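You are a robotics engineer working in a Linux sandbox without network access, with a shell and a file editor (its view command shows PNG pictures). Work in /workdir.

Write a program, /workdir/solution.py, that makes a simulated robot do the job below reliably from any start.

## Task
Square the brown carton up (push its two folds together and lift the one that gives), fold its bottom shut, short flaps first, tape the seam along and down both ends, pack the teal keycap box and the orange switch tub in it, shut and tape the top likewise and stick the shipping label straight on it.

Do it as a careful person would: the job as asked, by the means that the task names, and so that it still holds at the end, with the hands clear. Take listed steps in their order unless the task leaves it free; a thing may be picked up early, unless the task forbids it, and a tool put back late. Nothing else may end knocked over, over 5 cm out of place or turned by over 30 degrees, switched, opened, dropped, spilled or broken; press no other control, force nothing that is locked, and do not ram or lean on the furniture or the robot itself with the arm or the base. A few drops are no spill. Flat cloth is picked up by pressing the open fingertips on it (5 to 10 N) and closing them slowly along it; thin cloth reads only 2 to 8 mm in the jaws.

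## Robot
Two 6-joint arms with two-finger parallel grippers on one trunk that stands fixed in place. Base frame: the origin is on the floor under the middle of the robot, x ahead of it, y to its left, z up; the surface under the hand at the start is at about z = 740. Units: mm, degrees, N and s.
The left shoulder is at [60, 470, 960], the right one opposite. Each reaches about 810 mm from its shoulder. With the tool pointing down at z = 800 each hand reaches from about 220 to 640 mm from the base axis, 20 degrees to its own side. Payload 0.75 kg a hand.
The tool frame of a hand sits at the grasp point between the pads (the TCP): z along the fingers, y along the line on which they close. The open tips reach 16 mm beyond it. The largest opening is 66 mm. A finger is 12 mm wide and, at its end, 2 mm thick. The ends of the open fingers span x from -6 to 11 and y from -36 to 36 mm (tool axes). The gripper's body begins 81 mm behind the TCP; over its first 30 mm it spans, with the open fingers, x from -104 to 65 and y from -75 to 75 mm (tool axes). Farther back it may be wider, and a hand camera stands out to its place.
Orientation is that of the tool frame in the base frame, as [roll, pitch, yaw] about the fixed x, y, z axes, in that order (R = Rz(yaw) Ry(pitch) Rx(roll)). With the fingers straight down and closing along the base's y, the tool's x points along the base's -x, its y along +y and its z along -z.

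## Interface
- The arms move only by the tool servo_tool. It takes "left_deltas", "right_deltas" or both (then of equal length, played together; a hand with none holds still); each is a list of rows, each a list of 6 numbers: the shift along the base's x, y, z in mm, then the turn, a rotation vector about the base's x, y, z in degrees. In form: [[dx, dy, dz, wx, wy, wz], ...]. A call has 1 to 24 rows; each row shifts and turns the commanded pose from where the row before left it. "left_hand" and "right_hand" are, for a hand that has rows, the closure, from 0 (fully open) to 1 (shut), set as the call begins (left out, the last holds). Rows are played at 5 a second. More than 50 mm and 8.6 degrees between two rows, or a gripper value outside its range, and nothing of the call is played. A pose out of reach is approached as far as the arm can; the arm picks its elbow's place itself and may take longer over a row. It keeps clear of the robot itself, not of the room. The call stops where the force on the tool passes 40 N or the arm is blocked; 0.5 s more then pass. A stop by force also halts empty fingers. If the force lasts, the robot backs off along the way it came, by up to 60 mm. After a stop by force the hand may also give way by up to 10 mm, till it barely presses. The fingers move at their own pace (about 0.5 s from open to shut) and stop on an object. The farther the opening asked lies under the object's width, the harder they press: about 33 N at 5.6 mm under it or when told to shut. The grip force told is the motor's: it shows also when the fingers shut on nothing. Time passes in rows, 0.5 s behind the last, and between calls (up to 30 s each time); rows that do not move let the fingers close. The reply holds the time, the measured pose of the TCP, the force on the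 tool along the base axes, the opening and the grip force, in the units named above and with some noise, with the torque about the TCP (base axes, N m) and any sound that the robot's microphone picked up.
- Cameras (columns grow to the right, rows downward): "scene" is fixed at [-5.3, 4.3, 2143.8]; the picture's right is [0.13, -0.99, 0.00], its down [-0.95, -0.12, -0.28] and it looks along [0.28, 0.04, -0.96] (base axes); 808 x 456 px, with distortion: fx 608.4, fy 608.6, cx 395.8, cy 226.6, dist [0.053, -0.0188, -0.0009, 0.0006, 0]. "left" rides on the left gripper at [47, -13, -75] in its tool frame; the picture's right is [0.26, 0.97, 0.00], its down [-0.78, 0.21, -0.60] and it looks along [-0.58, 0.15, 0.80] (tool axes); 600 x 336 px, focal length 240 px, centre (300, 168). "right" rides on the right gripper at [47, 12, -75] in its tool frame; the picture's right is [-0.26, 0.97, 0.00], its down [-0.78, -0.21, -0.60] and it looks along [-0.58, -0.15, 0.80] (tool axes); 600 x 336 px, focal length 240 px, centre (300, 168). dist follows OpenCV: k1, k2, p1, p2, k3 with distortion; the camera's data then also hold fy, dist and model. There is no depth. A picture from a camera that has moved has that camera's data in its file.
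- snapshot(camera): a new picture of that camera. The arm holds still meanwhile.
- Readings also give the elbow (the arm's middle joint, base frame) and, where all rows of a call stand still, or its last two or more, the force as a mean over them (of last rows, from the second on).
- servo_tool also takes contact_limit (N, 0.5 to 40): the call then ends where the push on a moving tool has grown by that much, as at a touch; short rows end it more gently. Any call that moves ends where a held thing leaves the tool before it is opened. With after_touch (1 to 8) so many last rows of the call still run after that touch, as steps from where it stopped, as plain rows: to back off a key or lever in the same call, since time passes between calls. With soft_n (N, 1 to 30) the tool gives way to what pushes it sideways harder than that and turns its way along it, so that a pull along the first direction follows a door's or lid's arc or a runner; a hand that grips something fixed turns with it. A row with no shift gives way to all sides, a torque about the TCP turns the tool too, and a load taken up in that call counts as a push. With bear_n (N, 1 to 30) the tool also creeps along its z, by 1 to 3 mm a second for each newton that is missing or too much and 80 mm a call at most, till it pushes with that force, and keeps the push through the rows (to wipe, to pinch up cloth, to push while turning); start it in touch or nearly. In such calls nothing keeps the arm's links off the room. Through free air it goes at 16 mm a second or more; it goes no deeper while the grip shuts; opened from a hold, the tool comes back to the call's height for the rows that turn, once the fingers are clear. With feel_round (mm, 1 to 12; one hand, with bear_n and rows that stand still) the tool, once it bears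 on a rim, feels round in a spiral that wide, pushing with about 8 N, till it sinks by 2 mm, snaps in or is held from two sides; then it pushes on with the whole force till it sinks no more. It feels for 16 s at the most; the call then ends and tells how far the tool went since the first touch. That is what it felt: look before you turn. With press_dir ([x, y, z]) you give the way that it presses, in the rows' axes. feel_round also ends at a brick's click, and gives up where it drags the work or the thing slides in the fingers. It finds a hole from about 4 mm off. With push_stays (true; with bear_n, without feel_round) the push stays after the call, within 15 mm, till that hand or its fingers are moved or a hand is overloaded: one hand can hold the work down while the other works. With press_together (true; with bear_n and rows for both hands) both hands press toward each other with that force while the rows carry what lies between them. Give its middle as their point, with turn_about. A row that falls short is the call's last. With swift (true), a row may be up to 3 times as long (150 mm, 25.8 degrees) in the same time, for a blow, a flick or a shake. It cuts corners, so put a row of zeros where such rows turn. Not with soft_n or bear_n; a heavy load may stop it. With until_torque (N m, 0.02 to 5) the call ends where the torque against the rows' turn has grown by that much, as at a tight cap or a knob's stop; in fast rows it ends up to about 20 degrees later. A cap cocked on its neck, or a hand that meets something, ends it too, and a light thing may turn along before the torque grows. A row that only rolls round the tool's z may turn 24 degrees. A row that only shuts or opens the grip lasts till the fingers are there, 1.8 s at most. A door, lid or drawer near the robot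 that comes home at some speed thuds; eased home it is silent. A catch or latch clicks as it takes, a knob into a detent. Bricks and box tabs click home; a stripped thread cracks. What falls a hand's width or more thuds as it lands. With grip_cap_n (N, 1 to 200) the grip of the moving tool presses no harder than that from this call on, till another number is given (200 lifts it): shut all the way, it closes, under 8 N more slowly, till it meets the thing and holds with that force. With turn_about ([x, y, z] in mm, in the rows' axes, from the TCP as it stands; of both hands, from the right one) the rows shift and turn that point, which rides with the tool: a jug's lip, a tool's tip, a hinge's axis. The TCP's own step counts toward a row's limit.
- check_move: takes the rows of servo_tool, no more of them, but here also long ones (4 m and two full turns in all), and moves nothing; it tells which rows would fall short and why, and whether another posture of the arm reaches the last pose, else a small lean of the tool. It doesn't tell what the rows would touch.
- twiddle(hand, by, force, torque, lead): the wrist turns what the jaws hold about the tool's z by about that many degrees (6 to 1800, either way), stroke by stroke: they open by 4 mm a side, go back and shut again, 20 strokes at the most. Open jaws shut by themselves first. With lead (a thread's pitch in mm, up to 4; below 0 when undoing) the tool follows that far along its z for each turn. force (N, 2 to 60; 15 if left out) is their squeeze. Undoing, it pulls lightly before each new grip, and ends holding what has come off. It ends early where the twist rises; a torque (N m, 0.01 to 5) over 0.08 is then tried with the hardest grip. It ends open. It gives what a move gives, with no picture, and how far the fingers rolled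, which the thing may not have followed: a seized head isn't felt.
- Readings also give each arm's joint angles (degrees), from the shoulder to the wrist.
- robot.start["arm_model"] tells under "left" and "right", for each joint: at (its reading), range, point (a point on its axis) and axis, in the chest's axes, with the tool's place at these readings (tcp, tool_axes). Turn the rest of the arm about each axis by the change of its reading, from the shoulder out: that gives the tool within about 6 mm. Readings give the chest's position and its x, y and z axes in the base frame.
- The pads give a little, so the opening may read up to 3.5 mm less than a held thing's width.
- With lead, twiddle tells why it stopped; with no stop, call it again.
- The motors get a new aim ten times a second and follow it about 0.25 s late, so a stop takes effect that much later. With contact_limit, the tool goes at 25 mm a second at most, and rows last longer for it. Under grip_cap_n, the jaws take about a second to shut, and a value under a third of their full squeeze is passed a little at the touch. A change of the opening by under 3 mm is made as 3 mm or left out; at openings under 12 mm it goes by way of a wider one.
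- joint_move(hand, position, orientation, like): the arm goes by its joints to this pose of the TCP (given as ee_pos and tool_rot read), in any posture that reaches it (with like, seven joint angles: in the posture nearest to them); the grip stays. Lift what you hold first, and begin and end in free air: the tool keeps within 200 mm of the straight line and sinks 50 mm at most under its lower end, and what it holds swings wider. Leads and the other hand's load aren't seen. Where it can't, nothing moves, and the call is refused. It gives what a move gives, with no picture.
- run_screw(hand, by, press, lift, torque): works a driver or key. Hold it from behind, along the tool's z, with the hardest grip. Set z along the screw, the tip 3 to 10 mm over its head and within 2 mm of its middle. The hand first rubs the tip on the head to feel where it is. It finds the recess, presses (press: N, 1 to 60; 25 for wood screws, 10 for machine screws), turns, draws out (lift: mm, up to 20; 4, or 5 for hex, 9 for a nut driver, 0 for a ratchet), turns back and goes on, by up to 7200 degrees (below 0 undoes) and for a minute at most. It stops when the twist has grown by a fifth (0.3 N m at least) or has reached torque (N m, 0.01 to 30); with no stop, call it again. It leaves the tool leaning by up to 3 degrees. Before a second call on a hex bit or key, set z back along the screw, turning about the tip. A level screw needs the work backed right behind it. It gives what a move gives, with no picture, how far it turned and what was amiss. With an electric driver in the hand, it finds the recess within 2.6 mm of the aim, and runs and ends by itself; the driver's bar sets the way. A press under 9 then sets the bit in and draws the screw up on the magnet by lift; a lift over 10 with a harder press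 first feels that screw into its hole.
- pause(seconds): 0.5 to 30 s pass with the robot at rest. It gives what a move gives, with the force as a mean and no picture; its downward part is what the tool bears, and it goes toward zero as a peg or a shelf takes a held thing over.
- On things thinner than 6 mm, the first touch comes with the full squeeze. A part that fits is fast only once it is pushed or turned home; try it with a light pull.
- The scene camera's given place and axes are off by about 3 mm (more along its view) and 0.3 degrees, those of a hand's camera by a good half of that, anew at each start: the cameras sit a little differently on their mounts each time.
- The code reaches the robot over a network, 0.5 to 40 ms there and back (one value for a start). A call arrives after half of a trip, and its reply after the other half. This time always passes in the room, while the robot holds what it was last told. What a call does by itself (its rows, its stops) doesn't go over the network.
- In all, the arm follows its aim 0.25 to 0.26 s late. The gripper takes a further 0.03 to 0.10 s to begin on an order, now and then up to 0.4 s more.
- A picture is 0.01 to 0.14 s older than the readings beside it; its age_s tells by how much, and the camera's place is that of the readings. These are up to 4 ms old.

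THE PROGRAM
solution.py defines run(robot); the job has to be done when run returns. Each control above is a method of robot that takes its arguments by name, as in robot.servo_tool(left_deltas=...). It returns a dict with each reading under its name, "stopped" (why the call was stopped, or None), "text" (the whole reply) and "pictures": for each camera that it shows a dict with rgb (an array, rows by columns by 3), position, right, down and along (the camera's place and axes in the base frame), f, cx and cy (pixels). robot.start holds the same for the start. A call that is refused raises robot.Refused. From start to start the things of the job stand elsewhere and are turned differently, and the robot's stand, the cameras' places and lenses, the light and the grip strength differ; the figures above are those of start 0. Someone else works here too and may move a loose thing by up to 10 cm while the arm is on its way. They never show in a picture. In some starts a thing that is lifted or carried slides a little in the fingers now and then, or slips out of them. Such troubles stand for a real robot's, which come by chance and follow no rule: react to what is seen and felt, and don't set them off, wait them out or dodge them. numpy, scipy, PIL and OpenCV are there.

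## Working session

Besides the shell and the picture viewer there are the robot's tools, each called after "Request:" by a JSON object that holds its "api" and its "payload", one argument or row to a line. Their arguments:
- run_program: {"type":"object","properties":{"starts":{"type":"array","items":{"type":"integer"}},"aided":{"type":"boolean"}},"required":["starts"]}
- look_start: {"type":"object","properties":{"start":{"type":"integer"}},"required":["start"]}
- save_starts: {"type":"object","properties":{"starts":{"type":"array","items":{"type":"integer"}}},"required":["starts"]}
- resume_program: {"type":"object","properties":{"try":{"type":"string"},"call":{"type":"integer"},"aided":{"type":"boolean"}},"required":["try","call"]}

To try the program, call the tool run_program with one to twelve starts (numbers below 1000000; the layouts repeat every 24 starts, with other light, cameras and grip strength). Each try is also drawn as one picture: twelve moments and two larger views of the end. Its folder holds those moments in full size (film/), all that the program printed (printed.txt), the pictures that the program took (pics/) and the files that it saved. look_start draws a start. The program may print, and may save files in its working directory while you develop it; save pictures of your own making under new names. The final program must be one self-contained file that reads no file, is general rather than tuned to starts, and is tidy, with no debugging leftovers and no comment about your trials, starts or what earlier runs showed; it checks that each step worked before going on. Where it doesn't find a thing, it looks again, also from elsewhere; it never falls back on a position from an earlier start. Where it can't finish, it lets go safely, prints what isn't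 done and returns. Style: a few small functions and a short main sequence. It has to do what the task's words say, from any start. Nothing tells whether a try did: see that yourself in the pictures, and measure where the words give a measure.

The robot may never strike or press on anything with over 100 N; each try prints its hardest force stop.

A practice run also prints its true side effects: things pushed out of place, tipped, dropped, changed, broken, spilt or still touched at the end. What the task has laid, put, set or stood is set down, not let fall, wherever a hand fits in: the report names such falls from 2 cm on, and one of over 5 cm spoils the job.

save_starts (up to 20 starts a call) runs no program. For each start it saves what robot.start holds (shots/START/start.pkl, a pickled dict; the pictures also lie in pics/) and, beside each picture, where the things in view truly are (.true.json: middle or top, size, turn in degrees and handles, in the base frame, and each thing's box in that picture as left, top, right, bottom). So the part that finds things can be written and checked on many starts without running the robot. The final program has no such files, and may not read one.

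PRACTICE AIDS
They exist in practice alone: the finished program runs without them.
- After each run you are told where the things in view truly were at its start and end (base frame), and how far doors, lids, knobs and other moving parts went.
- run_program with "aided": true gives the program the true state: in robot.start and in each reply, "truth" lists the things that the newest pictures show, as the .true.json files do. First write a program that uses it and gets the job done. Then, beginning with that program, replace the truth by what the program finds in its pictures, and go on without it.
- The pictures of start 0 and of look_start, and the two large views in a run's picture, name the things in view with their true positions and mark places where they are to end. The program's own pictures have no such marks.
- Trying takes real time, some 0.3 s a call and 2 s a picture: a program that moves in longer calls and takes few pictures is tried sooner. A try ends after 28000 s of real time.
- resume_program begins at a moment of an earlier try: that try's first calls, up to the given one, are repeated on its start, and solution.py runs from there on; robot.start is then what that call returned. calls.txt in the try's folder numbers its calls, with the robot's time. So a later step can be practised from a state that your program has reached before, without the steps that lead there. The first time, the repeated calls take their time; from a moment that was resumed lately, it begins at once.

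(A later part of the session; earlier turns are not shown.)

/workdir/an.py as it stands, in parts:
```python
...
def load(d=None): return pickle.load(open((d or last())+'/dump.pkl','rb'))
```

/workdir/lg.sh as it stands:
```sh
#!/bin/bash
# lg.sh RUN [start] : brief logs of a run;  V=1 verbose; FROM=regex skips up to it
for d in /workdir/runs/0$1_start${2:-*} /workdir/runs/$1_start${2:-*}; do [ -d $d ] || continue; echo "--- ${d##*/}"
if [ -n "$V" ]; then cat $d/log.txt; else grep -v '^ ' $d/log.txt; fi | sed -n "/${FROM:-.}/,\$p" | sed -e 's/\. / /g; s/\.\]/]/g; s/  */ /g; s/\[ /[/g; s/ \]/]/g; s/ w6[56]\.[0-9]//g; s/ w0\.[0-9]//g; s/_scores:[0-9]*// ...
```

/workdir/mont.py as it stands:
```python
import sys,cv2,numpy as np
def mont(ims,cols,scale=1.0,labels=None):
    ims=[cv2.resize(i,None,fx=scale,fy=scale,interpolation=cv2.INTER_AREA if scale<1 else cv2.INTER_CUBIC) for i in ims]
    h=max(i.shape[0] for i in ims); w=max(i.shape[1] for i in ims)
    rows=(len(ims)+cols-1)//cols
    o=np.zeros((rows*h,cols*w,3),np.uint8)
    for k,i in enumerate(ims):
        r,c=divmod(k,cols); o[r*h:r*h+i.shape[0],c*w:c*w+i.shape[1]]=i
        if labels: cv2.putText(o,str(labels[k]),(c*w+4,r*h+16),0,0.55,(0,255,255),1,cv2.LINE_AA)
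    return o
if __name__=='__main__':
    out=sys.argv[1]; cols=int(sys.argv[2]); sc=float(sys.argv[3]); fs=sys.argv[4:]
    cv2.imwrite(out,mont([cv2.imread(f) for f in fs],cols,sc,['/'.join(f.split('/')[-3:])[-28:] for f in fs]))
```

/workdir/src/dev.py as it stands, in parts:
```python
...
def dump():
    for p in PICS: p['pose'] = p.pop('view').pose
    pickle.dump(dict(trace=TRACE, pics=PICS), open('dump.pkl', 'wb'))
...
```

View /workdir/v/a.png

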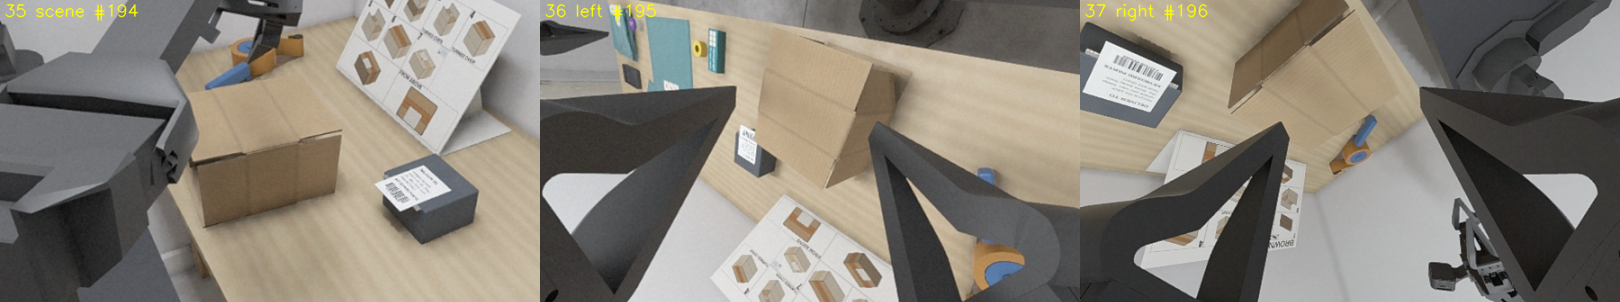

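```bash
cd /workdir; for s in 1 17 2; do V=1 FROM=push_folds W=170 ./lg.sh 68 $s | head -17; done; ls -l --time-style=full-iso runs/068_start2 | head -20
```

```text
--- 068_start1
 #132 push_folds:1287 l[416 281 823] e[1 0 -1] F[0 -1 3] bw=178
 #133 push_folds:1287 r[339 -85 839] e[-1 0 3] F[-4 -5 0] bw=178
 #134 push_folds:1288 l[414 281 763] e[-1 1 -1] F[2 0 3] r[339 -84 780] e[-1 2 4] F[0 1 2] bw=178
 #135 push_folds:1289 l[413 282 754] e[-2 2 3] F[-8 3 16] r[338 -84 766] e[-2 1 3] F[-2 -3 7] bw=178
 #136 push_folds:1293 l[411 278 763] e[-3 2 -4] F[0 0 -4] r[343 -80 787] e[3 2 4] F[1 0 -4] bw=178
 #137 push_folds:1294 l[412 272 755] e[-1 2 -2] F[-3 2 3] r[346 -75 778] e[4 1 4] F[-5 -5 2] bw=178
 #138 push_folds:1295 l[410 260 757] e[-2 -4 0] F[-4 3 2] r[343 -65 779] e[1 4 5] F[-4 -6 2] bw=178
 #139 push_folds:1296 l[388 224 757] e[-24 -41 1] F[-3 1 1] r[330 -42 786] e[-13 28 12] F[-2 -3 2] bw=178
fold miss [-0.8 -11.3] span 291.1
 #140 push_folds:1309 l[413 260 756] e[1 -4 0] F[-2 1 1] r[341 -54 776] e[-1 16 13] F[-1 3 9] bw=178
 #141 push_folds:1310 l[414 276 755] e[-1 0 -3] F[5 -2 -5] r[342 -75 776] e[2 7 11] F[4 7 0] bw=178
 #142 push_folds:1293 l[414 276 765] e[0 0 -1] F[6 -1 -5] r[342 -80 775] e[1 1 3] F[4 5 -4] bw=178
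 #143 push_folds:1294 l[411 272 754] e[-2 2 -1] F[-4 2 3] r[346 -73 775] e[5 3 13] F[-6 -9 14] bw=178
 #144 push_folds:1295 l[408 259 755] e[-4 -6 -1] F[-3 2 1] r[349 -66 775] e[6 3 13] F[-5 -10 12] bw=178
 #145 push_folds:1296 l[392 227 757] e[-20 -38 1] F[-3 4 2] r[332 -44 777] e[-11 26 15] F[-5 -6 3] bw=178
fold miss [-0.3 -2.3] span 296.0
--- 068_start17
 #181 push_folds:1287 l[408 290 823] e[1 1 -1] F[0 0 2] bw=178
 #182 push_folds:1287 r[351 -77 840] e[1 2 5] F[-5 -5 1] bw=178
 #183 push_folds:1288 l[408 290 763] e[1 1 -1] F[1 0 2] r[351 -79 778] e[0 0 2] F[0 0 2] bw=178
 #184 push_folds:1289 l[407 290 754] e[0 1 3] F[-7 3 12] r[351 -79 766] e[1 0 3] F[0 -2 7] bw=178
 #185 push_folds:1293 l[406 286 765] e[-1 0 -1] F[4 0 -4] r[354 -74 787] e[3 1 3] F[0 -1 -3] bw=178
 #186 push_folds:1294 l[404 280 756] e[-1 0 -1] F[-4 1 3] r[355 -68 777] e[3 1 4] F[-4 -6 2] bw=178
 #187 push_folds:1295 l[403 268 756] e[-2 -5 -1] F[-5 3 2] r[353 -58 779] e[0 6 5] F[-3 -6 2] bw=178
 #188 push_folds:1296 l[382 234 758] e[-22 -39 1] F[-2 2 0] r[334 -33 785] e[-19 30 11] F[-1 -5 0] bw=178
fold miss [-1.3 -10.3] span 290.7
 #189 push_folds:1309 l[405 269 757] e[1 -5 1] F[-3 0 2] r[351 -48 775] e[-2 16 12] F[-1 2 5] bw=178
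 #190 push_folds:1310 l[406 285 756] e[0 -1 -2] F[6 -2 -4] r[353 -67 775] e[2 9 10] F[4 7 0] bw=178
 #191 push_folds:1293 l[405 285 764] e[-1 -1 -1] F[6 -2 -5] r[353 -75 776] e[2 0 3] F[4 5 -3] bw=178
 #192 push_folds:1294 l[404 280 754] e[-2 1 -1] F[-4 1 3] r[359 -68 775] e[7 1 11] F[-5 -9 13] bw=178
 #193 push_folds:1295 l[402 267 755] e[-3 -6 0] F[-4 2 2] r[361 -60 775] e[8 4 11] F[-3 -9 9] bw=178
 #194 push_folds:1296 l[382 233 757] e[-22 -41 1] F[-6 2 2] r[335 -33 777] e[-18 31 14] F[-4 -5 2] bw=178
fold miss [-0.3 -2.6] span 288.3
--- 068_start2
 #191 push_folds:1287 l[439 272 823] e[-1 2 -1] F[1 0 3] bw=178
 #192 push_folds:1287 r[372 -95 839] e[-2 2 3] F[-5 -4 0] bw=178
 #193 push_folds:1288 l[438 272 762] e[-2 2 -2] F[0 1 2] r[372 -95 777] e[-3 3 1] F[0 0 2] bw=178
 #194 push_folds:1289 l[438 272 755] e[-2 2 4] F[-9 5 17] r[372 -94 767] e[-3 3 4] F[-1 0 9] bw=178
 #195 push_folds:1293 l[436 267 765] e[-3 1 -3] F[2 1 -4] r[374 -92 785] e[-1 2 1] F[0 0 -4] bw=178
 #196 push_folds:1294 l[435 261 756] e[-3 1 -2] F[-5 2 3] r[378 -87 777] e[1 1 2] F[-4 -5 2] bw=178
 #197 push_folds:1295 l[436 254 757] e[-1 0 -1] F[-5 6 2] r[377 -81 776] e[0 0 2] F[-4 -9 2] bw=178
 #198 push_folds:1296 l[437 253 756] e[0 -1 -2] F[0 23 2] r[377 -80 776] e[-1 1 2] F[-7 -24 5] bw=178
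fold miss [2 -1.7] span 359.5
 #199 push_folds:1309 l[437 256 757] e[0 2 -3] F[-2 1 -1] r[378 -79 776] e[0 3 3] F[0 -2 2] bw=178
 #200 push_folds:1310 l[439 265 761] e[0 -1 -1] F[6 -3 -5] r[375 -93 776] e[-1 1 1] F[5 6 -4] bw=178
 #201 push_folds:1293 l[438 266 768] e[-1 0 -2] F[6 -3 -4] r[374 -94 783] e[-2 0 0] F[2 3 -3] bw=178
 #202 push_folds:1294 l[435 262 758] e[-3 2 -3] F[-5 2 1] r[378 -87 775] e[2 1 2] F[-4 -5 2] bw=178
 #203 push_folds:1295 l[436 254 758] e[-1 -1 -2] F[-5 5 3] r[376 -80 774] e[-2 2 1] F[-5 -7 3] bw=178
 #204 push_folds:1296 l[438 253 758] e[1 -1 -2] F[0 23 3] r[375 -80 775] e[-3 2 2] F[-6 -24 5] bw=178
fold miss [0.6 -0] span 358.7
total 7212
-rw-r--r-- 1 agent agent    5395 1970-01-01 00:00:00.000000000 +0000 calls.txt
-rw-r--r-- 1 agent agent 5443758 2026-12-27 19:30:14.898458617 +0000 dump.pkl
drwxr-xr-x 2 agent agent    4096 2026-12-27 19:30:28.198458019 +0000 film
-rw-r--r-- 1 agent agent 1278326 1970-01-01 00:00:00.000000000 +0000 film.png
-rw-r--r-- 1 agent agent   19834 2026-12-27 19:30:14.882458617 +0000 log.txt
drwxr-xr-x 2 agent agent    4096 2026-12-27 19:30:14.866385268 +0000 pics
-rw-r--r-- 1 agent agent      62 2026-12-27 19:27:21.197196674 +0000 printed.txt
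-rw-r--r-- 1 agent agent   94654 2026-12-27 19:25:30.571018913 +0000 solution.py
-rw-r--r-- 1 agent agent  169347 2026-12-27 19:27:00.239494149 +0000 state_108.40.pkl
-rw-r--r-- 1 agent agent  169757 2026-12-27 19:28:03.839041970 +0000 state_208.90.pkl
-rw-r--r-- 1 agent agent  170110 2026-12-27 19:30:04.208769041 +0000 state_375.30.pkl
```

```bash
cd /workdir; cat sh.py off.py; ./lg.sh 68 2 | tail -12; M=1 python3 sh.py 68_2 47,48,49 3 1; python3 - <<'E'
import pickle
d=pickle.load(open('/workdir/runs/068_start2/dump.pkl','rb'))['pics']
for t in d[48]['truth']:
    if 'carton' in t['name']: print({k:v for k,v in t.items() if k not in('box',)})
E
```

```text
# sh.py RUN_START indices [cols scale] : montage of a run's pictures; env M=1 draws the carton known at the next picture; Z zooms the scene
import os
from off import *
a=sys.argv[1:]; n,s=a[0].split('_'); d='runs/%03d_start%s'%(int(n),s); P=pickle.load(open(d+'/dump.pkl','rb'))['pics']
idx=eval('list(range(len(P)))[%s]'%a[1]) if ':' in a[1] else eval('[%s]'%a[1])
cols=int(a[2]) if len(a)>2 else 3; sc=float(a[3]) if len(a)>3 else .9; o=[]; rig=fake_rig()
for i,v in zip(idx,views_of(d,rig,idx)):
    dashes=None
    if os.environ.get('M'):
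        nxt=next((p['carton'] for p in P[i+1:] if p['carton'] and p['call']>P[i]['call']+3),P[-1]['carton']); top,p=nxt
        dashes=Carton(level(*p[:3]),top).model(p[None])[0][0]
    im=draw(v,dashes,mask=False)
    if v.name=='scene':
        c=v.project(vec(400,60,860)); k=v.focal[0]/norm(origin(v.pose)-[400,60,860])*float(os.environ.get('Z',1.5))
        im=cv2.warpAffine(im,np.array([[k,0,c[0]-300*k],[0,k,c[1]-168*k]]),(600,336),flags=cv2.INTER_CUBIC|cv2.WARP_INVERSE_MAP)
    o.append(im)
cv2.imwrite('v/a.png',mont(o,cols,sc,['%d %s #%d'%(i%len(P),P[i]['cam'],P[i]['call']) for i in idx]))
# offline helpers on the new sources
import pickle,glob,sys,time,types
for f in sorted(glob.glob('/workdir/s2/[a-x]_*.py')): exec(compile(open(f).read(),f,'exec'))
from mont import mont
np.set_printoptions(suppress=True, linewidth=200, precision=1)
log=print
def note(*a): pass
keep=plan_note=route_note=find_note=carton_note=note
def fake_rig():
    r=types.SimpleNamespace(start=pickle.load(open('/workdir/shots/0/start.pkl','rb'))); return Rig(r)
def views_of(path,rig,sel=None):
    out=[]; P=pickle.load(open(path if path.endswith('pkl') else path+'/dump.pkl','rb'))['pics']
    for p in (P if sel is None else [P[i] for i in sel]):
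        v=View.__new__(View); v.pose,v.focal,v.centre,v.dist,v.name=p['pose'],p['focal'],p['centre'],p['dist'],p['cam']
        v.rgb=p['rgb'] if p['rgb'].ndim==3 else cv2.imdecode(p['rgb'],1)
        v.arm={'left':rig.left,'right':rig.right}.get(v.name); v.truth=p['truth']; v.cache={}; v.call=p['call']; v.extra=p
        for a in rig.arms: a.q=p['q'][a.name] if 'q' in p else joints(a.side,p['tools'][a.name]); a.opening=p['opening'][a.name]
        if '066' in path and len(out)<19:
            for a,(o,m) in zip(rig.arms,pickle.load(open(path+'/cal.pkl','rb'))[0]): a.q=a.q+o
        v.free=v.free_of_arms(rig); out.append(v)
    return out
def draw(v,dashes=None,col=(0,255,0),im=None,mask=True):
    if im is None:
        im=(255*(v.rgb[...,::-1]/255.)**.75).astype(np.uint8).copy()
        if mask: im[(v.free-cv2.erode(v.free,np.ones((3,3))))>0]=(0,0,255)
    if dashes is not None:
        for a in v.project(dashes.mean(1)):
            if np.abs(a).max()<2000: cv2.circle(im,tuple(np.rint(a).astype(int)),1,col,-1)
    return im
def true_place(T,name):
    if name==FLAT: t=T['brown carton inside']; return level(*t['top'][:2],t['yaw'])@pose((75,40,0))
    t=T[{KEYCAPS:'teal keycap box',TUB:'orange switch tub',GUN:'blue tape gun',LABEL:'shipping label'}[name]]
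    return level(*t['centre'][:2],t['yaw']+90*(name==LABEL))
find flat carton m0.92 q0.32 [399 79] -98 err [-0 -0.6] -0.3
site squaring [399 70] -100 [16, 18, 11, 11] score -2 here -1000
slide clearance 55.0 2 1 [399 85 -98]
find flat carton m0.91 q0.33 [402 69] -99 err [-0.8 -1.4] -0.5
site squaring [399 70] -100 [16, 18, 11, 11] score -2 here -2
fold miss [2 -1.7] span 359.5
fold miss [0.6 -0] span 358.7
gain 12.0
carton #242 P47 q0.20 [471 100 54 2 34 -9 1 11] true [1 1 -1 0] err [-1.9 -13.7] -5.3 wall 82
== square_up call 243 t 375 cpu 48
[57 55.7 11.2 -9 95 114.8]
TROUBLE run the right arm does not reach [430 42 1015] #252 [('rows_needed', 255), ('leg', 248)]
{'name': 'brown carton', 'centre': [399.0, 162.0, 861.0], 'size': [210.0, 91.0, 4.0], 'yaw': -120.0, 'tilt': 90, 'foot_top_z': [816.0, 907.0]}
{'name': 'brown carton inside', 'top': [465.0, 124.0, 901.0], 'size': [198.0, 138.0], 'yaw': -120.0}
{'name': 'brown carton right bottom flap', 'centre': [406.0, 23.0, 941.0], 'handles': [[387.0, 38.0, 971.0]], 'moves': 'turns', 'axis': [-0.79, 0.62, 0.0], 'pivot': [406.0, 23.0, 903.0], 'now': -0.0, 'shut_open': [90.0, 0.0]}
{'name': 'brown carton front bottom flap', 'centre': [398.0, 163.0, 945.0], 'handles': [[414.0, 193.0, 975.0]], 'moves': 'turns', 'axis': [0.51, 0.86, 0.0], 'pivot': [399.0, 162.0, 907.0], 'now': -1.9, 'shut_open': [90.0, 0.0]}
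{'name': 'brown carton left bottom flap', 'centre': [502.0, 192.0, 936.0], 'handles': [[511.0, 164.0, 961.0]], 'moves': 'turns', 'axis': [0.79, -0.62, 0.0], 'pivot': [514.0, 207.0, 903.0], 'now': 31.7, 'shut_open': [90.0, 0.0]}
{'name': 'brown carton back bottom flap', 'centre': [521.0, 68.0, 945.0], 'handles': [[505.0, 38.0, 975.0]], 'moves': 'turns', 'axis': [-0.51, -0.86, 0.0], 'pivot': [521.0, 68.0, 907.0], 'now': -1.4, 'shut_open': [90.0, 0.0]}
{'name': 'brown carton right wall', 'centre': [406.0, 23.0, 861.0], 'moves': 'turns', 'axis': [0.0, 0.0, 1.0], 'pivot': [348.0, 71.0, 861.0], 'now': 82.3, 'shut_open': [90.0, 0.0]}
{'name': 'brown carton left wall', 'centre': [514.0, 207.0, 861.0], 'moves': 'turns', 'axis': [0.0, 0.0, 1.0], 'pivot': [572.0, 160.0, 861.0], 'now': 82.3, 'shut_open': [90.0, 0.0]}
{'name': 'brown carton back wall', 'centre': [521.0, 68.0, 861.0], 'moves': 'turns', 'axis': [0.0, 0.0, 1.0], 'pivot': [466.0, -21.0, 861.0], 'now': 97.7, 'shut_open': [90.0, 0.0]}
{'name': 'brown carton right top flap', 'centre': [405.0, 23.0, 782.0], 'handles': [[405.0, 22.0, 752.0]], 'moves': 'turns', 'axis': [0.79, -0.62, 0.0], 'pivot': [406.0, 23.0, 820.0], 'now': -1.4, 'shut_open': [90.0, 0.0]}
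{'name': 'brown carton front top flap', 'centre': [400.0, 162.0, 778.0], 'handles': [[401.0, 162.0, 748.0]], 'moves': 'turns', 'axis': [-0.51, -0.86, 0.0], 'pivot': [399.0, 162.0, 816.0], 'now': 1.4, 'shut_open': [90.0, 0.0]}
{'name': 'brown carton back top flap', 'centre': [520.0, 68.0, 778.0], 'handles': [[520.0, 69.0, 748.0]], 'moves': 'turns', 'axis': [0.51, 0.86, 0.0], 'pivot': [521.0, 68.0, 816.0], 'now': 0.5, 'shut_open': [90.0, 0.0]}
{'name': 'brown carton left top flap', 'centre': [514.0, 207.0, 782.0], 'handles': [[513.0, 206.0, 752.0]], 'moves': 'turns', 'axis': [-0.79, 0.62, 0.0], 'pivot': [514.0, 207.0, 820.0], 'now': 1.2, 'shut_open': [90.0, 0.0]}
```

View /workdir/v/a.png

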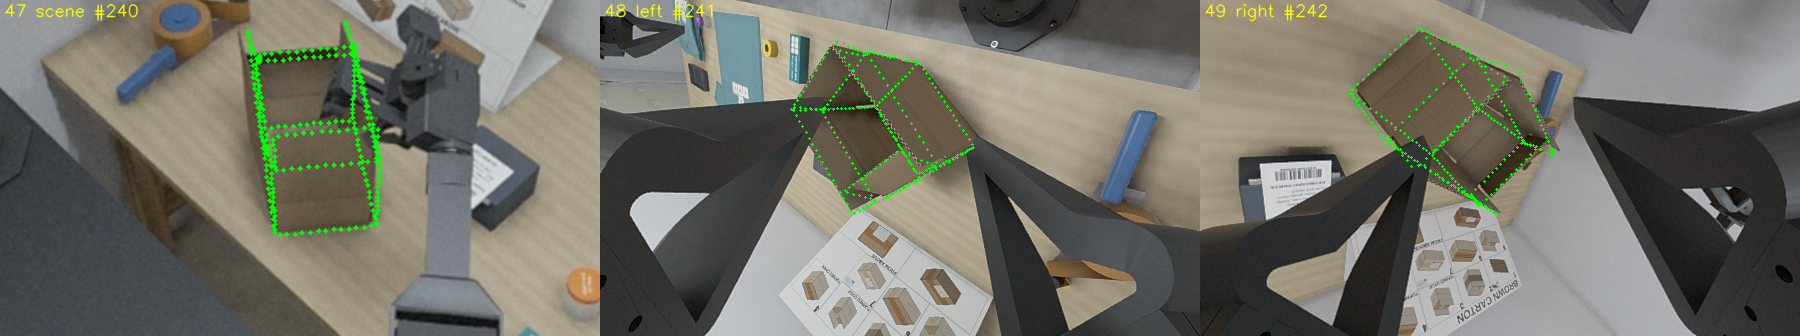

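```bash
cd /workdir; cat s2/g_tape.py; cat dry.py
```

```text
# ---------------------------------------------------------------- taping

ROLLER = vec(142, -51, 30)
GUN_GRASP = pose((-35, -17, 24), aim(-UP, (0, -1, 0)))
GUN_SHAPE = ([(35 + 40 * cos(a), 8 + 40 * sin(a), z, 15) for a in range(0, 360, 36) for z in (14, 44)]
             + [(x, -18, 29, 18) for x in (-140, -110, -80)] + [(142, -51, z, 13) for z in (12, 46)])
OVER_THE_TABLE = vec(10, -5, 105, 0, 55, -160)  # a posture from which the gun is swung upright

# Along the seam: where the roller is (x, z), how the gun leans, and the push (x, z).
UP_THE_NEAR_END = [(-117, -20, -10, 3.5, 3), (-117, 0, -15, 3, 3)]
ONTO_THE_TOP = [(-113, 11, -20, 2, 2), (-103, 15, -22, 1, 0), (-85, 12, -22, 1, -6)]
ALONG_THE_TOP = [(-40, 12, -15, 1, -10), (20, 12, 0, 1, -10), (80, 12, 0, 1, -10)]
DOWN_THE_FAR_END = [(100, 12, 15, 1, -8), (118, 13, 35, 1, -3), (130, 0, 55, 0, 0), (130, -42, 60, 0, 0),
                    (120, -42, 60, -3, 0), (119, -50, 58, -3, 0)]
CUTTING = [(119, -50, lean, -3, 0) for lean in (42, 36, 30)]


def gun_pose(x, z, lean):
    """The hanging gun in the frame of the carton's top, with its roller at x and z."""
    return tip_at(vec(x, 0, z), aim((0, 1, 0), (-cos(lean), 0, sin(lean))), ROLLER)


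def holding_poses():
    """Choices for the open right hand that holds both long flaps down at the seam."""
    x, tilt, way = combinations((20, 40, 60), range(10, 36, 5), (0, 15, 30))
    return tip_at(vec(x, 0, 0), rot_z(way) @ rot_y(180 - tilt))[x - 3 * tilt * cos(2 * way) > -15]


def taping_scores(rig, sites):
    needs = []
    stroke = np.array([gun_pose(*at) for at in ((-128, -42, -6), (-85, 12, -22), (40, 12, 0), (130, 0, 55), (130, -50, 60), (150, -50, 35))])
    for top in (UPRIGHT, UPSIDE_DOWN):
        carton = Carton(np.eye(4), top)
        pinches = [[pinch_pose(carton, angle, spin) for angle in (-10, 42)] for spin in (1, -1)]
        needs += [(rig.left, raised(stroke, top)[None] @ GUN_GRASP, {"flipped": True, "held": in_tool(GUN_GRASP, GUN_SHAPE), "opening": 22}),
                  (rig.right, raised(np.array(pinches), -TABLE), {}),
                  (rig.right, np.stack([raised(holding_poses(), top + up) for up in (0, 60)], 1), {"opening": OPEN})]
    cramped = np.maximum(25 - np.minimum(footprint_gaps(rig, sites, 109, 79), origin(sites)[:, 0] - rig.edge - 65), 0)
    return site_scores(rig, sites, needs, cramped + remoteness(sites, 395, 10, 27, 4))


def take_gun(rig):
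    """Pick the gun up by its handle and swing it upright over the near end of the carton. Returns where it was taken."""
    arm = rig.left

    def plan(place):
        choices = place @ pose(origin(GUN_GRASP), rot_z(vec(*range(-12, 13, 2))) @ GUN_GRASP[:3, :3])
        twist = np.abs(np.arange(-12, 13, 2)) + 99 * (room(arm.joints(choices)) < 3)
        return [choices[twist.argmin()]]

    grasp, = approach(rig, arm, GUN, plan)
    rig.move({arm: raised(grasp, 45)}, grips={arm: 50})
    rig.settle(arm)
    rig.move({arm: grasp}, step=10)
    rig.grip({arm: 0})
    check_grip(arm, GUN, 22)
    del rig.places[GUN]
    arm.hold(in_tool(GUN_GRASP, GUN_SHAPE), 4.0, apply(inverse(GUN_GRASP), (20, 0, 28)), apply(inverse(GUN_GRASP), ROLLER))
    rig.move({arm: raised(grasp, 100)}, step=12)
    rig.move({arm: forward(arm.side, OVER_THE_TABLE)}, by_joints=True)
    hanging = rig.carton.frame @ gun_pose(-150, 265 - rig.carton.top, 0) @ GUN_GRASP
    rig.cross(arm, joints(arm.side, hanging, flipped=True))
    check_grip(arm, GUN, 22)
    return grasp


def put_gun_back(rig, grasp):
    arm = rig.left
    rig.cross(arm, OVER_THE_TABLE)
    rig.move({arm: raised(grasp, 100)}, by_joints=True)
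    rig.move({arm: raised(grasp, 25)})
    arm.hold()
    rig.move({arm: grasp}, step=5)
    rig.grip({arm: 50})
    rig.move({arm: raised(grasp, 100)})
    rig.places[GUN] = grasp @ inverse(GUN_GRASP)


def measure_gun(rig):
    """Where the hand is on the hanging gun, as the other cameras show it."""
    arm, frame = rig.left, rig.carton.frame
    rig.move({arm: frame @ gun_pose(-150, 60, -6) @ GUN_GRASP})
    rig.settle(arm)
    gun, views = arm.pose @ inverse(GUN_GRASP), []
    for way in (122, 50):
        views += views_from(rig, {rig.right: vantage(rig, rig.right, apply(gun, (40, 0, 29)), 270, (55, 65, 75),
                                                     yaw_of(frame) + way + vec(-6, 0, 6))})
    return gun_note(rig, views)  # DEV


def hold_flaps(rig):
    """Press both long flaps shut with the open right hand."""
    arm, carton = rig.right, rig.carton
    gun = block(carton.frame @ gun_pose(-90, 12, -22), (-153, -60, 0), (150, 60, 58))
    choices = carton.frame @ holding_poses()
    T = best_poses(rig, arm, np.stack([choices, raised(choices, 70)], 1), [carton.blocks(range(4)) + [gun]], OPEN)[0]
    travel(rig, {arm: raised(T, 75)}, OPEN)
    rig.move({arm: raised(T, 55)})
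    rig.settle(arm)
    rig.move({arm: (raised(T, 20), -12 * UP)}, step=6)
    rig.move({arm: (T, -20 * UP)}, step=6, grips={arm: 56})
    if origin(arm.pose)[2] > origin(T)[2] + 12:
        raise Failed("the long flaps do not press shut")
    carton.flaps[:] = 90
    return T


def press(rig, arm, points, obstacles, force, tilts=(10, 20, 30, 40)):
    """Press on some points in turn with the shut fingertips, and stay on the last."""
    axes = best_axes(rig, arm, lambda axes: [tip_at(point + up * UP, axes) for up in (0, 40) for point in points[::3]],
                     [obstacles] * 2 * len(points[::3]), tilts)
    travel(rig, {arm: tip_at(points[0] + 40 * UP, axes)}, 0)
    for point in points:
        rig.follow({arm: [raised(arm.target, 15)] * (point is not points[0]) + [tip_at(point + 12 * UP, axes)]})
        rig.move({arm: (tip_at(point, axes), -force * UP)}, step=6)


def run_tape(rig, grasp):
    """Lay tape up the near end, along the seam and down the far end, and cut it."""
    (left, right), carton = rig.arms, rig.carton

    def lead(stations, step=6, swerve=0):
        frame = rig.carton.frame @ pose((-121, 0, 0), rot_z(swerve)) @ pose((121, 0, 0))
        for x, z, lean, forward_push, upward_push in stations:
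            rig.move({left: pushing(frame, gun_pose(x, z, lean) @ grasp, forward_push, 0, upward_push)}, step=step)
            tape_note(rig, grasp, (x, z, lean))  # DEV

    held = hold_flaps(rig)
    after_hold(rig)  # DEV
    lead([(-140, 20, -6, 0, 0), (-130, -42, -6, 0, 0)], step=15)
    rig.settle(left)
    rig.heard = ""
    for swerve in (0, 3, -3, 6, -6):
        lead([(-118, -42, -6, 4, 0)], swerve=swerve)
        if "rip" in rig.heard:
            break
    else:
        raise Failed("the tape does not catch on the carton")
    lead(UP_THE_NEAR_END, swerve=swerve)
    lead(ONTO_THE_TOP)
    rig.move({right: raised(held, 60)}, step=12)
    rig.move({right: shifted(held, 60 * UP - 170 * carton.frame[:3, 1])})
    lead(ALONG_THE_TOP, step=10)
    press(rig, right, [apply(carton.frame, (-50, -45, 0))], carton.blocks(range(4)) + arm_blocks(left), 10, (20, 30, 40, 45))
    lead(DOWN_THE_FAR_END)
    rig.heard = ""
    lead(CUTTING)
    log('cut:', rig.heard)  # DEV
    lead([(150, -50, 35, 0, 0), (160, 90, 10, 0, 0)], step=10)
    rig.move({right: raised(right.pose, 60)})
    park(rig, right)


def tape_seam(rig):
    park(rig, rig.right)
    taken = persist(rig, take_gun)
    stage(rig, 'gun', taken=taken)  # DEV
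    run_tape(rig, measure_gun(rig))
    put_gun_back(rig, taken)
    if observe(rig).flaps[[LEFT, RIGHT]].min() < 78:
        raise Failed("the tape does not hold the flaps")


# ---------------------------------------------------------------- turning the carton over and packing it

def side_pose(side, gap, spin, tilt):
    """An open hand against a long wall, in a frame in the middle of the carton."""
    return tip_at(vec(0, side * (75 + gap), 0), rot_y(spin) @ aim((0, -side, 0), (1, 0, 0)) @ rot_y(tilt))


def turning_way(start, end, turn):
    """Frames of the carton's middle as it is lifted, turned by an angle and set down, with the angles turned."""
    angles = np.r_[[0] * 4, np.linspace(0, turn, 9), turn, turn]
    lifts = np.r_[108, 138, 155, 170, [175] * 9, 74, 60] if turn else np.r_[130, [140] * 13, 128]
    shares = np.r_[0, np.linspace(0, 1, 4), [1] * 10]
    return raised(stepped(start, difference(start, end) * shares[:, None]), lifts) @ pose(axes=rot_y(-angles)), angles


def turning_choices(side, way, angles):
    spin, tilt = combinations(range(0, 360, 15), (-12, 12))
    stations = [(0, 40, 120), (0, 40, 0), *((i, 0, 0) for i in range(0, len(way), 2)), (-1, 40, 0), (-1, 40, 120)]
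    return np.stack([raised(way[i], up) @ side_pose(side, gap, spin, tilt * cos(angles[i])) for i, gap, up in stations], 1), spin, tilt


def turning_site(rig):
    sites = level(*combinations(np.arange(max(rig.edge + 100, 320), 440, 20), range(-30, 160, 20), (-10, 0, 10)))
    needs = [(arm, turning_choices(arm.side, *turning_way(np.eye(4), np.eye(4), 180))[0], {"opening": OPEN}) for arm in rig.arms]
    cramped = np.maximum(20 - footprint_gaps(rig, sites, 125, 79), 0)
    return sites[site_scores(rig, sites, needs, cramped + remoteness(sites, *origin(rig.carton.frame)[:2], 0, 4)).argmax()]


def take_between(rig, site, turn):
    """Take the upside-down carton between both hands by its long walls and set it down at a site, turned over or not."""
    way, angles = turning_way(raised(rig.carton.frame, -UPSIDE_DOWN), site, turn)
    holds = {}
    for arm in rig.arms:
        choices, spins, tilts = turning_choices(arm.side, way, angles)
        best = best_of(rig, arm, choices, (), OPEN)
        holds[arm] = spins[best], tilts[best]

    def both(i, gap=0, push=0, up=0):
        return {arm: (raised(way[i], up) @ side_pose(arm.side, gap, spin, tilt * cos(angles[i])), -arm.side * push * way[i][:3, 1])
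                for arm, (spin, tilt) in holds.items()}

    travel(rig, poses_of(both(0, 40, up=120)), OPEN)
    rig.follow(together([both(0, 35), both(0, 8)]))
    rig.follow(together([both(0), both(0, push=11)]), step=5)
    rig.follow(together([both(i, push=11) for i in range(1, len(way) - 1)]), step=15, turn=6, batch=12)
    rig.follow(together([both(-1, push=11), both(-1, 6, up=2)]), step=5)
    rig.follow(together([both(-1, 40, up=2), both(-1, 40, up=120)]), step=15)
    rig.carton = Carton(site, UPRIGHT) if turn else Carton(site, UPSIDE_DOWN, 0, rig.carton.flaps)
    observe(rig)


def turn_over(rig):
    site = turning_site(rig)
    way = turning_way(raised(rig.carton.frame, -UPSIDE_DOWN), site, 180)
    if min(margins(rig, arm, turning_choices(arm.side, *way)[0], (), OPEN).max() for arm in rig.arms) < 5:
        take_between(rig, site, 0)
    take_between(rig, site, 180)


def spread_long_flaps(rig):
    for _ in range(3):
        if rig.carton.flaps[[LEFT, RIGHT]].max() < -25:
            return
        push_flaps(rig, {rig.left: LEFT, rig.right: RIGHT}, -85, 4)
        observe(rig)
    raise Failed("the long flaps do not stay spread")


def pack(rig, name):
    floor = raised(rig.carton.frame, 10 - UPRIGHT)
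    if name == KEYCAPS:
        y, goals = -24, [pose((x, 0, 3), rot_x(-8) @ rot_z(turn)) for x in (-20, 0, 20) for turn in (0, 180)]
    else:
        y, goals = 38, [pose((x, 0, 0), rot_z(turn)) for x in (-25, 0, 25) for turn in range(0, 360, 15)]
    carry(rig, rig.right, name, floor @ shifted(np.array(goals), (0, y, 0)), 120 * UP - y * floor[:3, 1], spare=10)
    del rig.places[name]


# ---------------------------------------------------------------- the label

def label_pinches():
    """Choices for the right hand on the end of the label that hangs over the feeder, in the label's frame."""
    return np.array([tip_at(vec(-36, y, 0), rot_z(turn) @ rot_y(tilt) @ aim((1, 0, 0), (0, 0, spin)))
                     for y, turns in ((0, (-20, 0, 20)), (-22, (20, 35, 50))) for turn in turns
                     for tilt in (25, 30, 35) for spin in (1, -1)])


def laying_pose(pinch, angle, up=0, back=0):
    """The hand that holds the label by one end while the other end lies in its place."""
    return shifted(pinch, (86 - 86 * cos(angle) - back, 0, 86 * sin(angle) + up))


def take_label(rig):
    """Peel the label off its feeder. Returns the hand's pose on the label and the label's goal."""
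    arm, carton = rig.right, rig.carton
    at = raised(rig.places[LABEL], 75)
    label = raised(locate(rig, LABEL, views_from(rig, {arm: vantage(rig, arm, origin(at), 230, (0, 15, 30))})), 75)
    goals, pinches = zip(*itertools.product([carton.frame, carton.frame @ pose(axes=rot_z(180))], label_pinches()))
    back = pose((0, 0, -45))
    choices = [[label @ pinch, label @ pinch @ back, goal @ laying_pose(pinch, 6), label @ shifted(pinch, (-32, 0, 80)),
                goal @ laying_pose(pinch, 44, 35), goal @ laying_pose(pinch, 6, 50, 60)] for goal, pinch in zip(goals, pinches)]
    best = best_of(rig, arm, choices, [carton.blocks()] * 4, 14, [LABEL])
    pinch, before, _, peeled, *_ = choices[best]
    travel(rig, {arm: raised(before, 40)}, 22)
    rig.move({arm: before})
    rig.settle(arm)
    rig.move({arm: pinch}, step=6)
    rig.settle(arm)
    rig.grip({arm: 0})
    rig.move({arm: peeled}, step=6, batch=4)
    return pinches[best], goals[best]


def stick_label(rig):
    (left, right), carton = rig.arms, rig.carton
    pinch, goal = persist(rig, take_label)

    def laying(angle, up=0, back=0):
        return goal @ laying_pose(pinch, angle, up, back)

    right.hold(in_tool(pinch, [(x, 0, -x / 2 - 20, 35) for x in (0, 30)]))
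    travel(rig, {right: laying(44, 35)})
    right.hold()
    rig.move({right: laying(44, 12)})
    rig.settle(right)
    rig.follow({right: [laying(44), laying(30, back=1), laying(18, back=2), laying(6, back=3)]}, step=5, batch=4)
    press(rig, left, [apply(goal, (28, 0, 0))], carton.blocks(range(4)) + hand_blocks(laying(6)), 8)
    rig.grip({right: 12})
    rig.move({right: laying(6, 4, 40)}, step=5)
    rig.move({right: laying(6, 50, 60)})
    park(rig, right)
    rig.move({left: raised(left.target, 40)})
    spots = [(0, 0), (-38, 0), (-38, 26), (0, 26), (38, 26), (38, -26), (0, -26), (-38, -26)]
    press(rig, left, [apply(goal, (x, y, 0)) for x, y in spots], carton.blocks(range(4)), 8)
    rig.move({left: raised(left.target, 60)})
# dry run of the job on a kinematic stand-in: dry.py [-v] starts...
import sys,os,pickle,glob,types,time,traceback
src=''.join(open(f).read() for f in sorted(glob.glob('/workdir/s2/[a-z]_*.py'))); exec(compile(src,'solution.py','exec'))
V='-v' in sys.argv; SAG=SAG*0; PLAY=PLAY*0; PLAY_BY_LOAD=PLAY_BY_LOAD*0
def log(*a):
    s=' '.join(map(str,a))
    if V or not s.startswith((' ','fold miss','gain','cut')): print('   ',s)
class Fake:
    Refused=ZeroDivisionError
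    def __init__(s): s.start=pickle.load(open('/workdir/shots/0/start.pkl','rb')); s.worst={}
    def reply(s):
        r=dict(stopped=None,text='heard: rip snap\n')
        for a in s.rig.arms:
            T=s.T[a.name]; r[a.name+'_ee_pos']=origin(T); r[a.name+'_tool_rot']=Rotation.from_matrix(T[:3,:3]).as_euler('xyz',True); r[a.name+'_grip_width']=max(s.o[a.name],2.4)
            r[a.name+'_joint angles']=[0]*5+[a.aim[4],0]
        return r
    def pause(s,**k): return s.reply()
    def joint_move(s,hand,position,orientation,like): s.T[hand]=pose(position,Rotation.from_euler('xyz',orientation,True).as_matrix()); return s.reply()
    def servo_tool(s,**k):
        D.calls+=1; P={}
        for a in s.rig.arms:
            s.o[a.name]=OPEN*(1-k[a.name+'_hand']) if a.name+'_hand' in k else s.o[a.name]; P[a]=[]
            for row in k.get(a.name+'_deltas',[]): s.T[a.name]=stepped(s.T[a.name],np.array(row)); P[a].append(s.T[a.name])
        r=s.reply()
        for a in s.rig.arms: a.read(r)
        for a,Ts in P.items():
            if not Ts: continue
            q=a.joints(np.array(Ts)); sp=np.r_[hand_spheres(a,s.o[a.name])[16:],a.held]
            sets={'furn%d'%i:[b] for i,b in enumerate(s.rig.furniture)}; sets.update({n:[block(T,*b) for b in THINGS[n].boxes] for n,T in s.rig.places.items()})
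            sets['arm']=arm_blocks(s.rig.other(a))
            for n,B in sets.items():
                g=gaps(a,q[-1:] if n=='arm' else q,sp,B).min()
                if g<3 and not (n=='furn0' and len(a.held)): key=(where2(),a.name[0],n); s.worst[key]=min(s.worst.get(key,99),round(g))
            if room(q).min()<2: s.worst[(where2(),a.name[0],'room')]=round(room(q).min())
        return r
def where2():
    f=inspect.currentframe().f_back.f_back
    while f.f_code.co_name in SKIP: f=f.f_back
    return f.f_code.co_name
def note(*a): pass
def stage(*a,**k): pass
tape_note=after_hold=find_note=carton_note=check_grip=note
def gun_note(*a): return GUN_GRASP
def View(*a): return None
def find(rig,views,name,*a,**k): return rig.places[name]
def _fitted(self,*a): return self,1
Carton.fitted=_fitted
def dry(s):
    fake=Fake(); rig=fake.rig=Rig(fake); fs=sorted(glob.glob('/workdir/lay/%d.pkl'%s)); rig.__dict__.update(pickle.load(open(fs[-1],'rb')))
    rig.furniture=rig.furniture[:4]+[block(pose(shoulder(arm.side)), (-55, -55, -130), (55, 55, 45)) for arm in rig.arms]
    fake.T={a.name:forward(a.side,PARKED[a.name]) for a in rig.arms}; fake.o={a.name:66 for a in rig.arms}
    for a in rig.arms: a.aim=PARKED[a.name]; a.read(fake.reply()); a.command=a.reading
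    D.calls=0; t=time.time(); print('start',s,'edge',rig.edge)
    for step in STEPS[1:LAST]:
        try: step(rig)
        except Failed as e: trouble_note(step,e); break
    print('    calls',D.calls,'cpu',round(time.time()-t),' '.join('%s/%s/%s:%d'%(*k,v) for k,v in fake.worst.items()))
    return rig
if __name__=='__main__':
    LAST=int(os.environ.get('LAST',99))
    for s in sys.argv[1:]:
        if s!='-v': dry(int(s))
```

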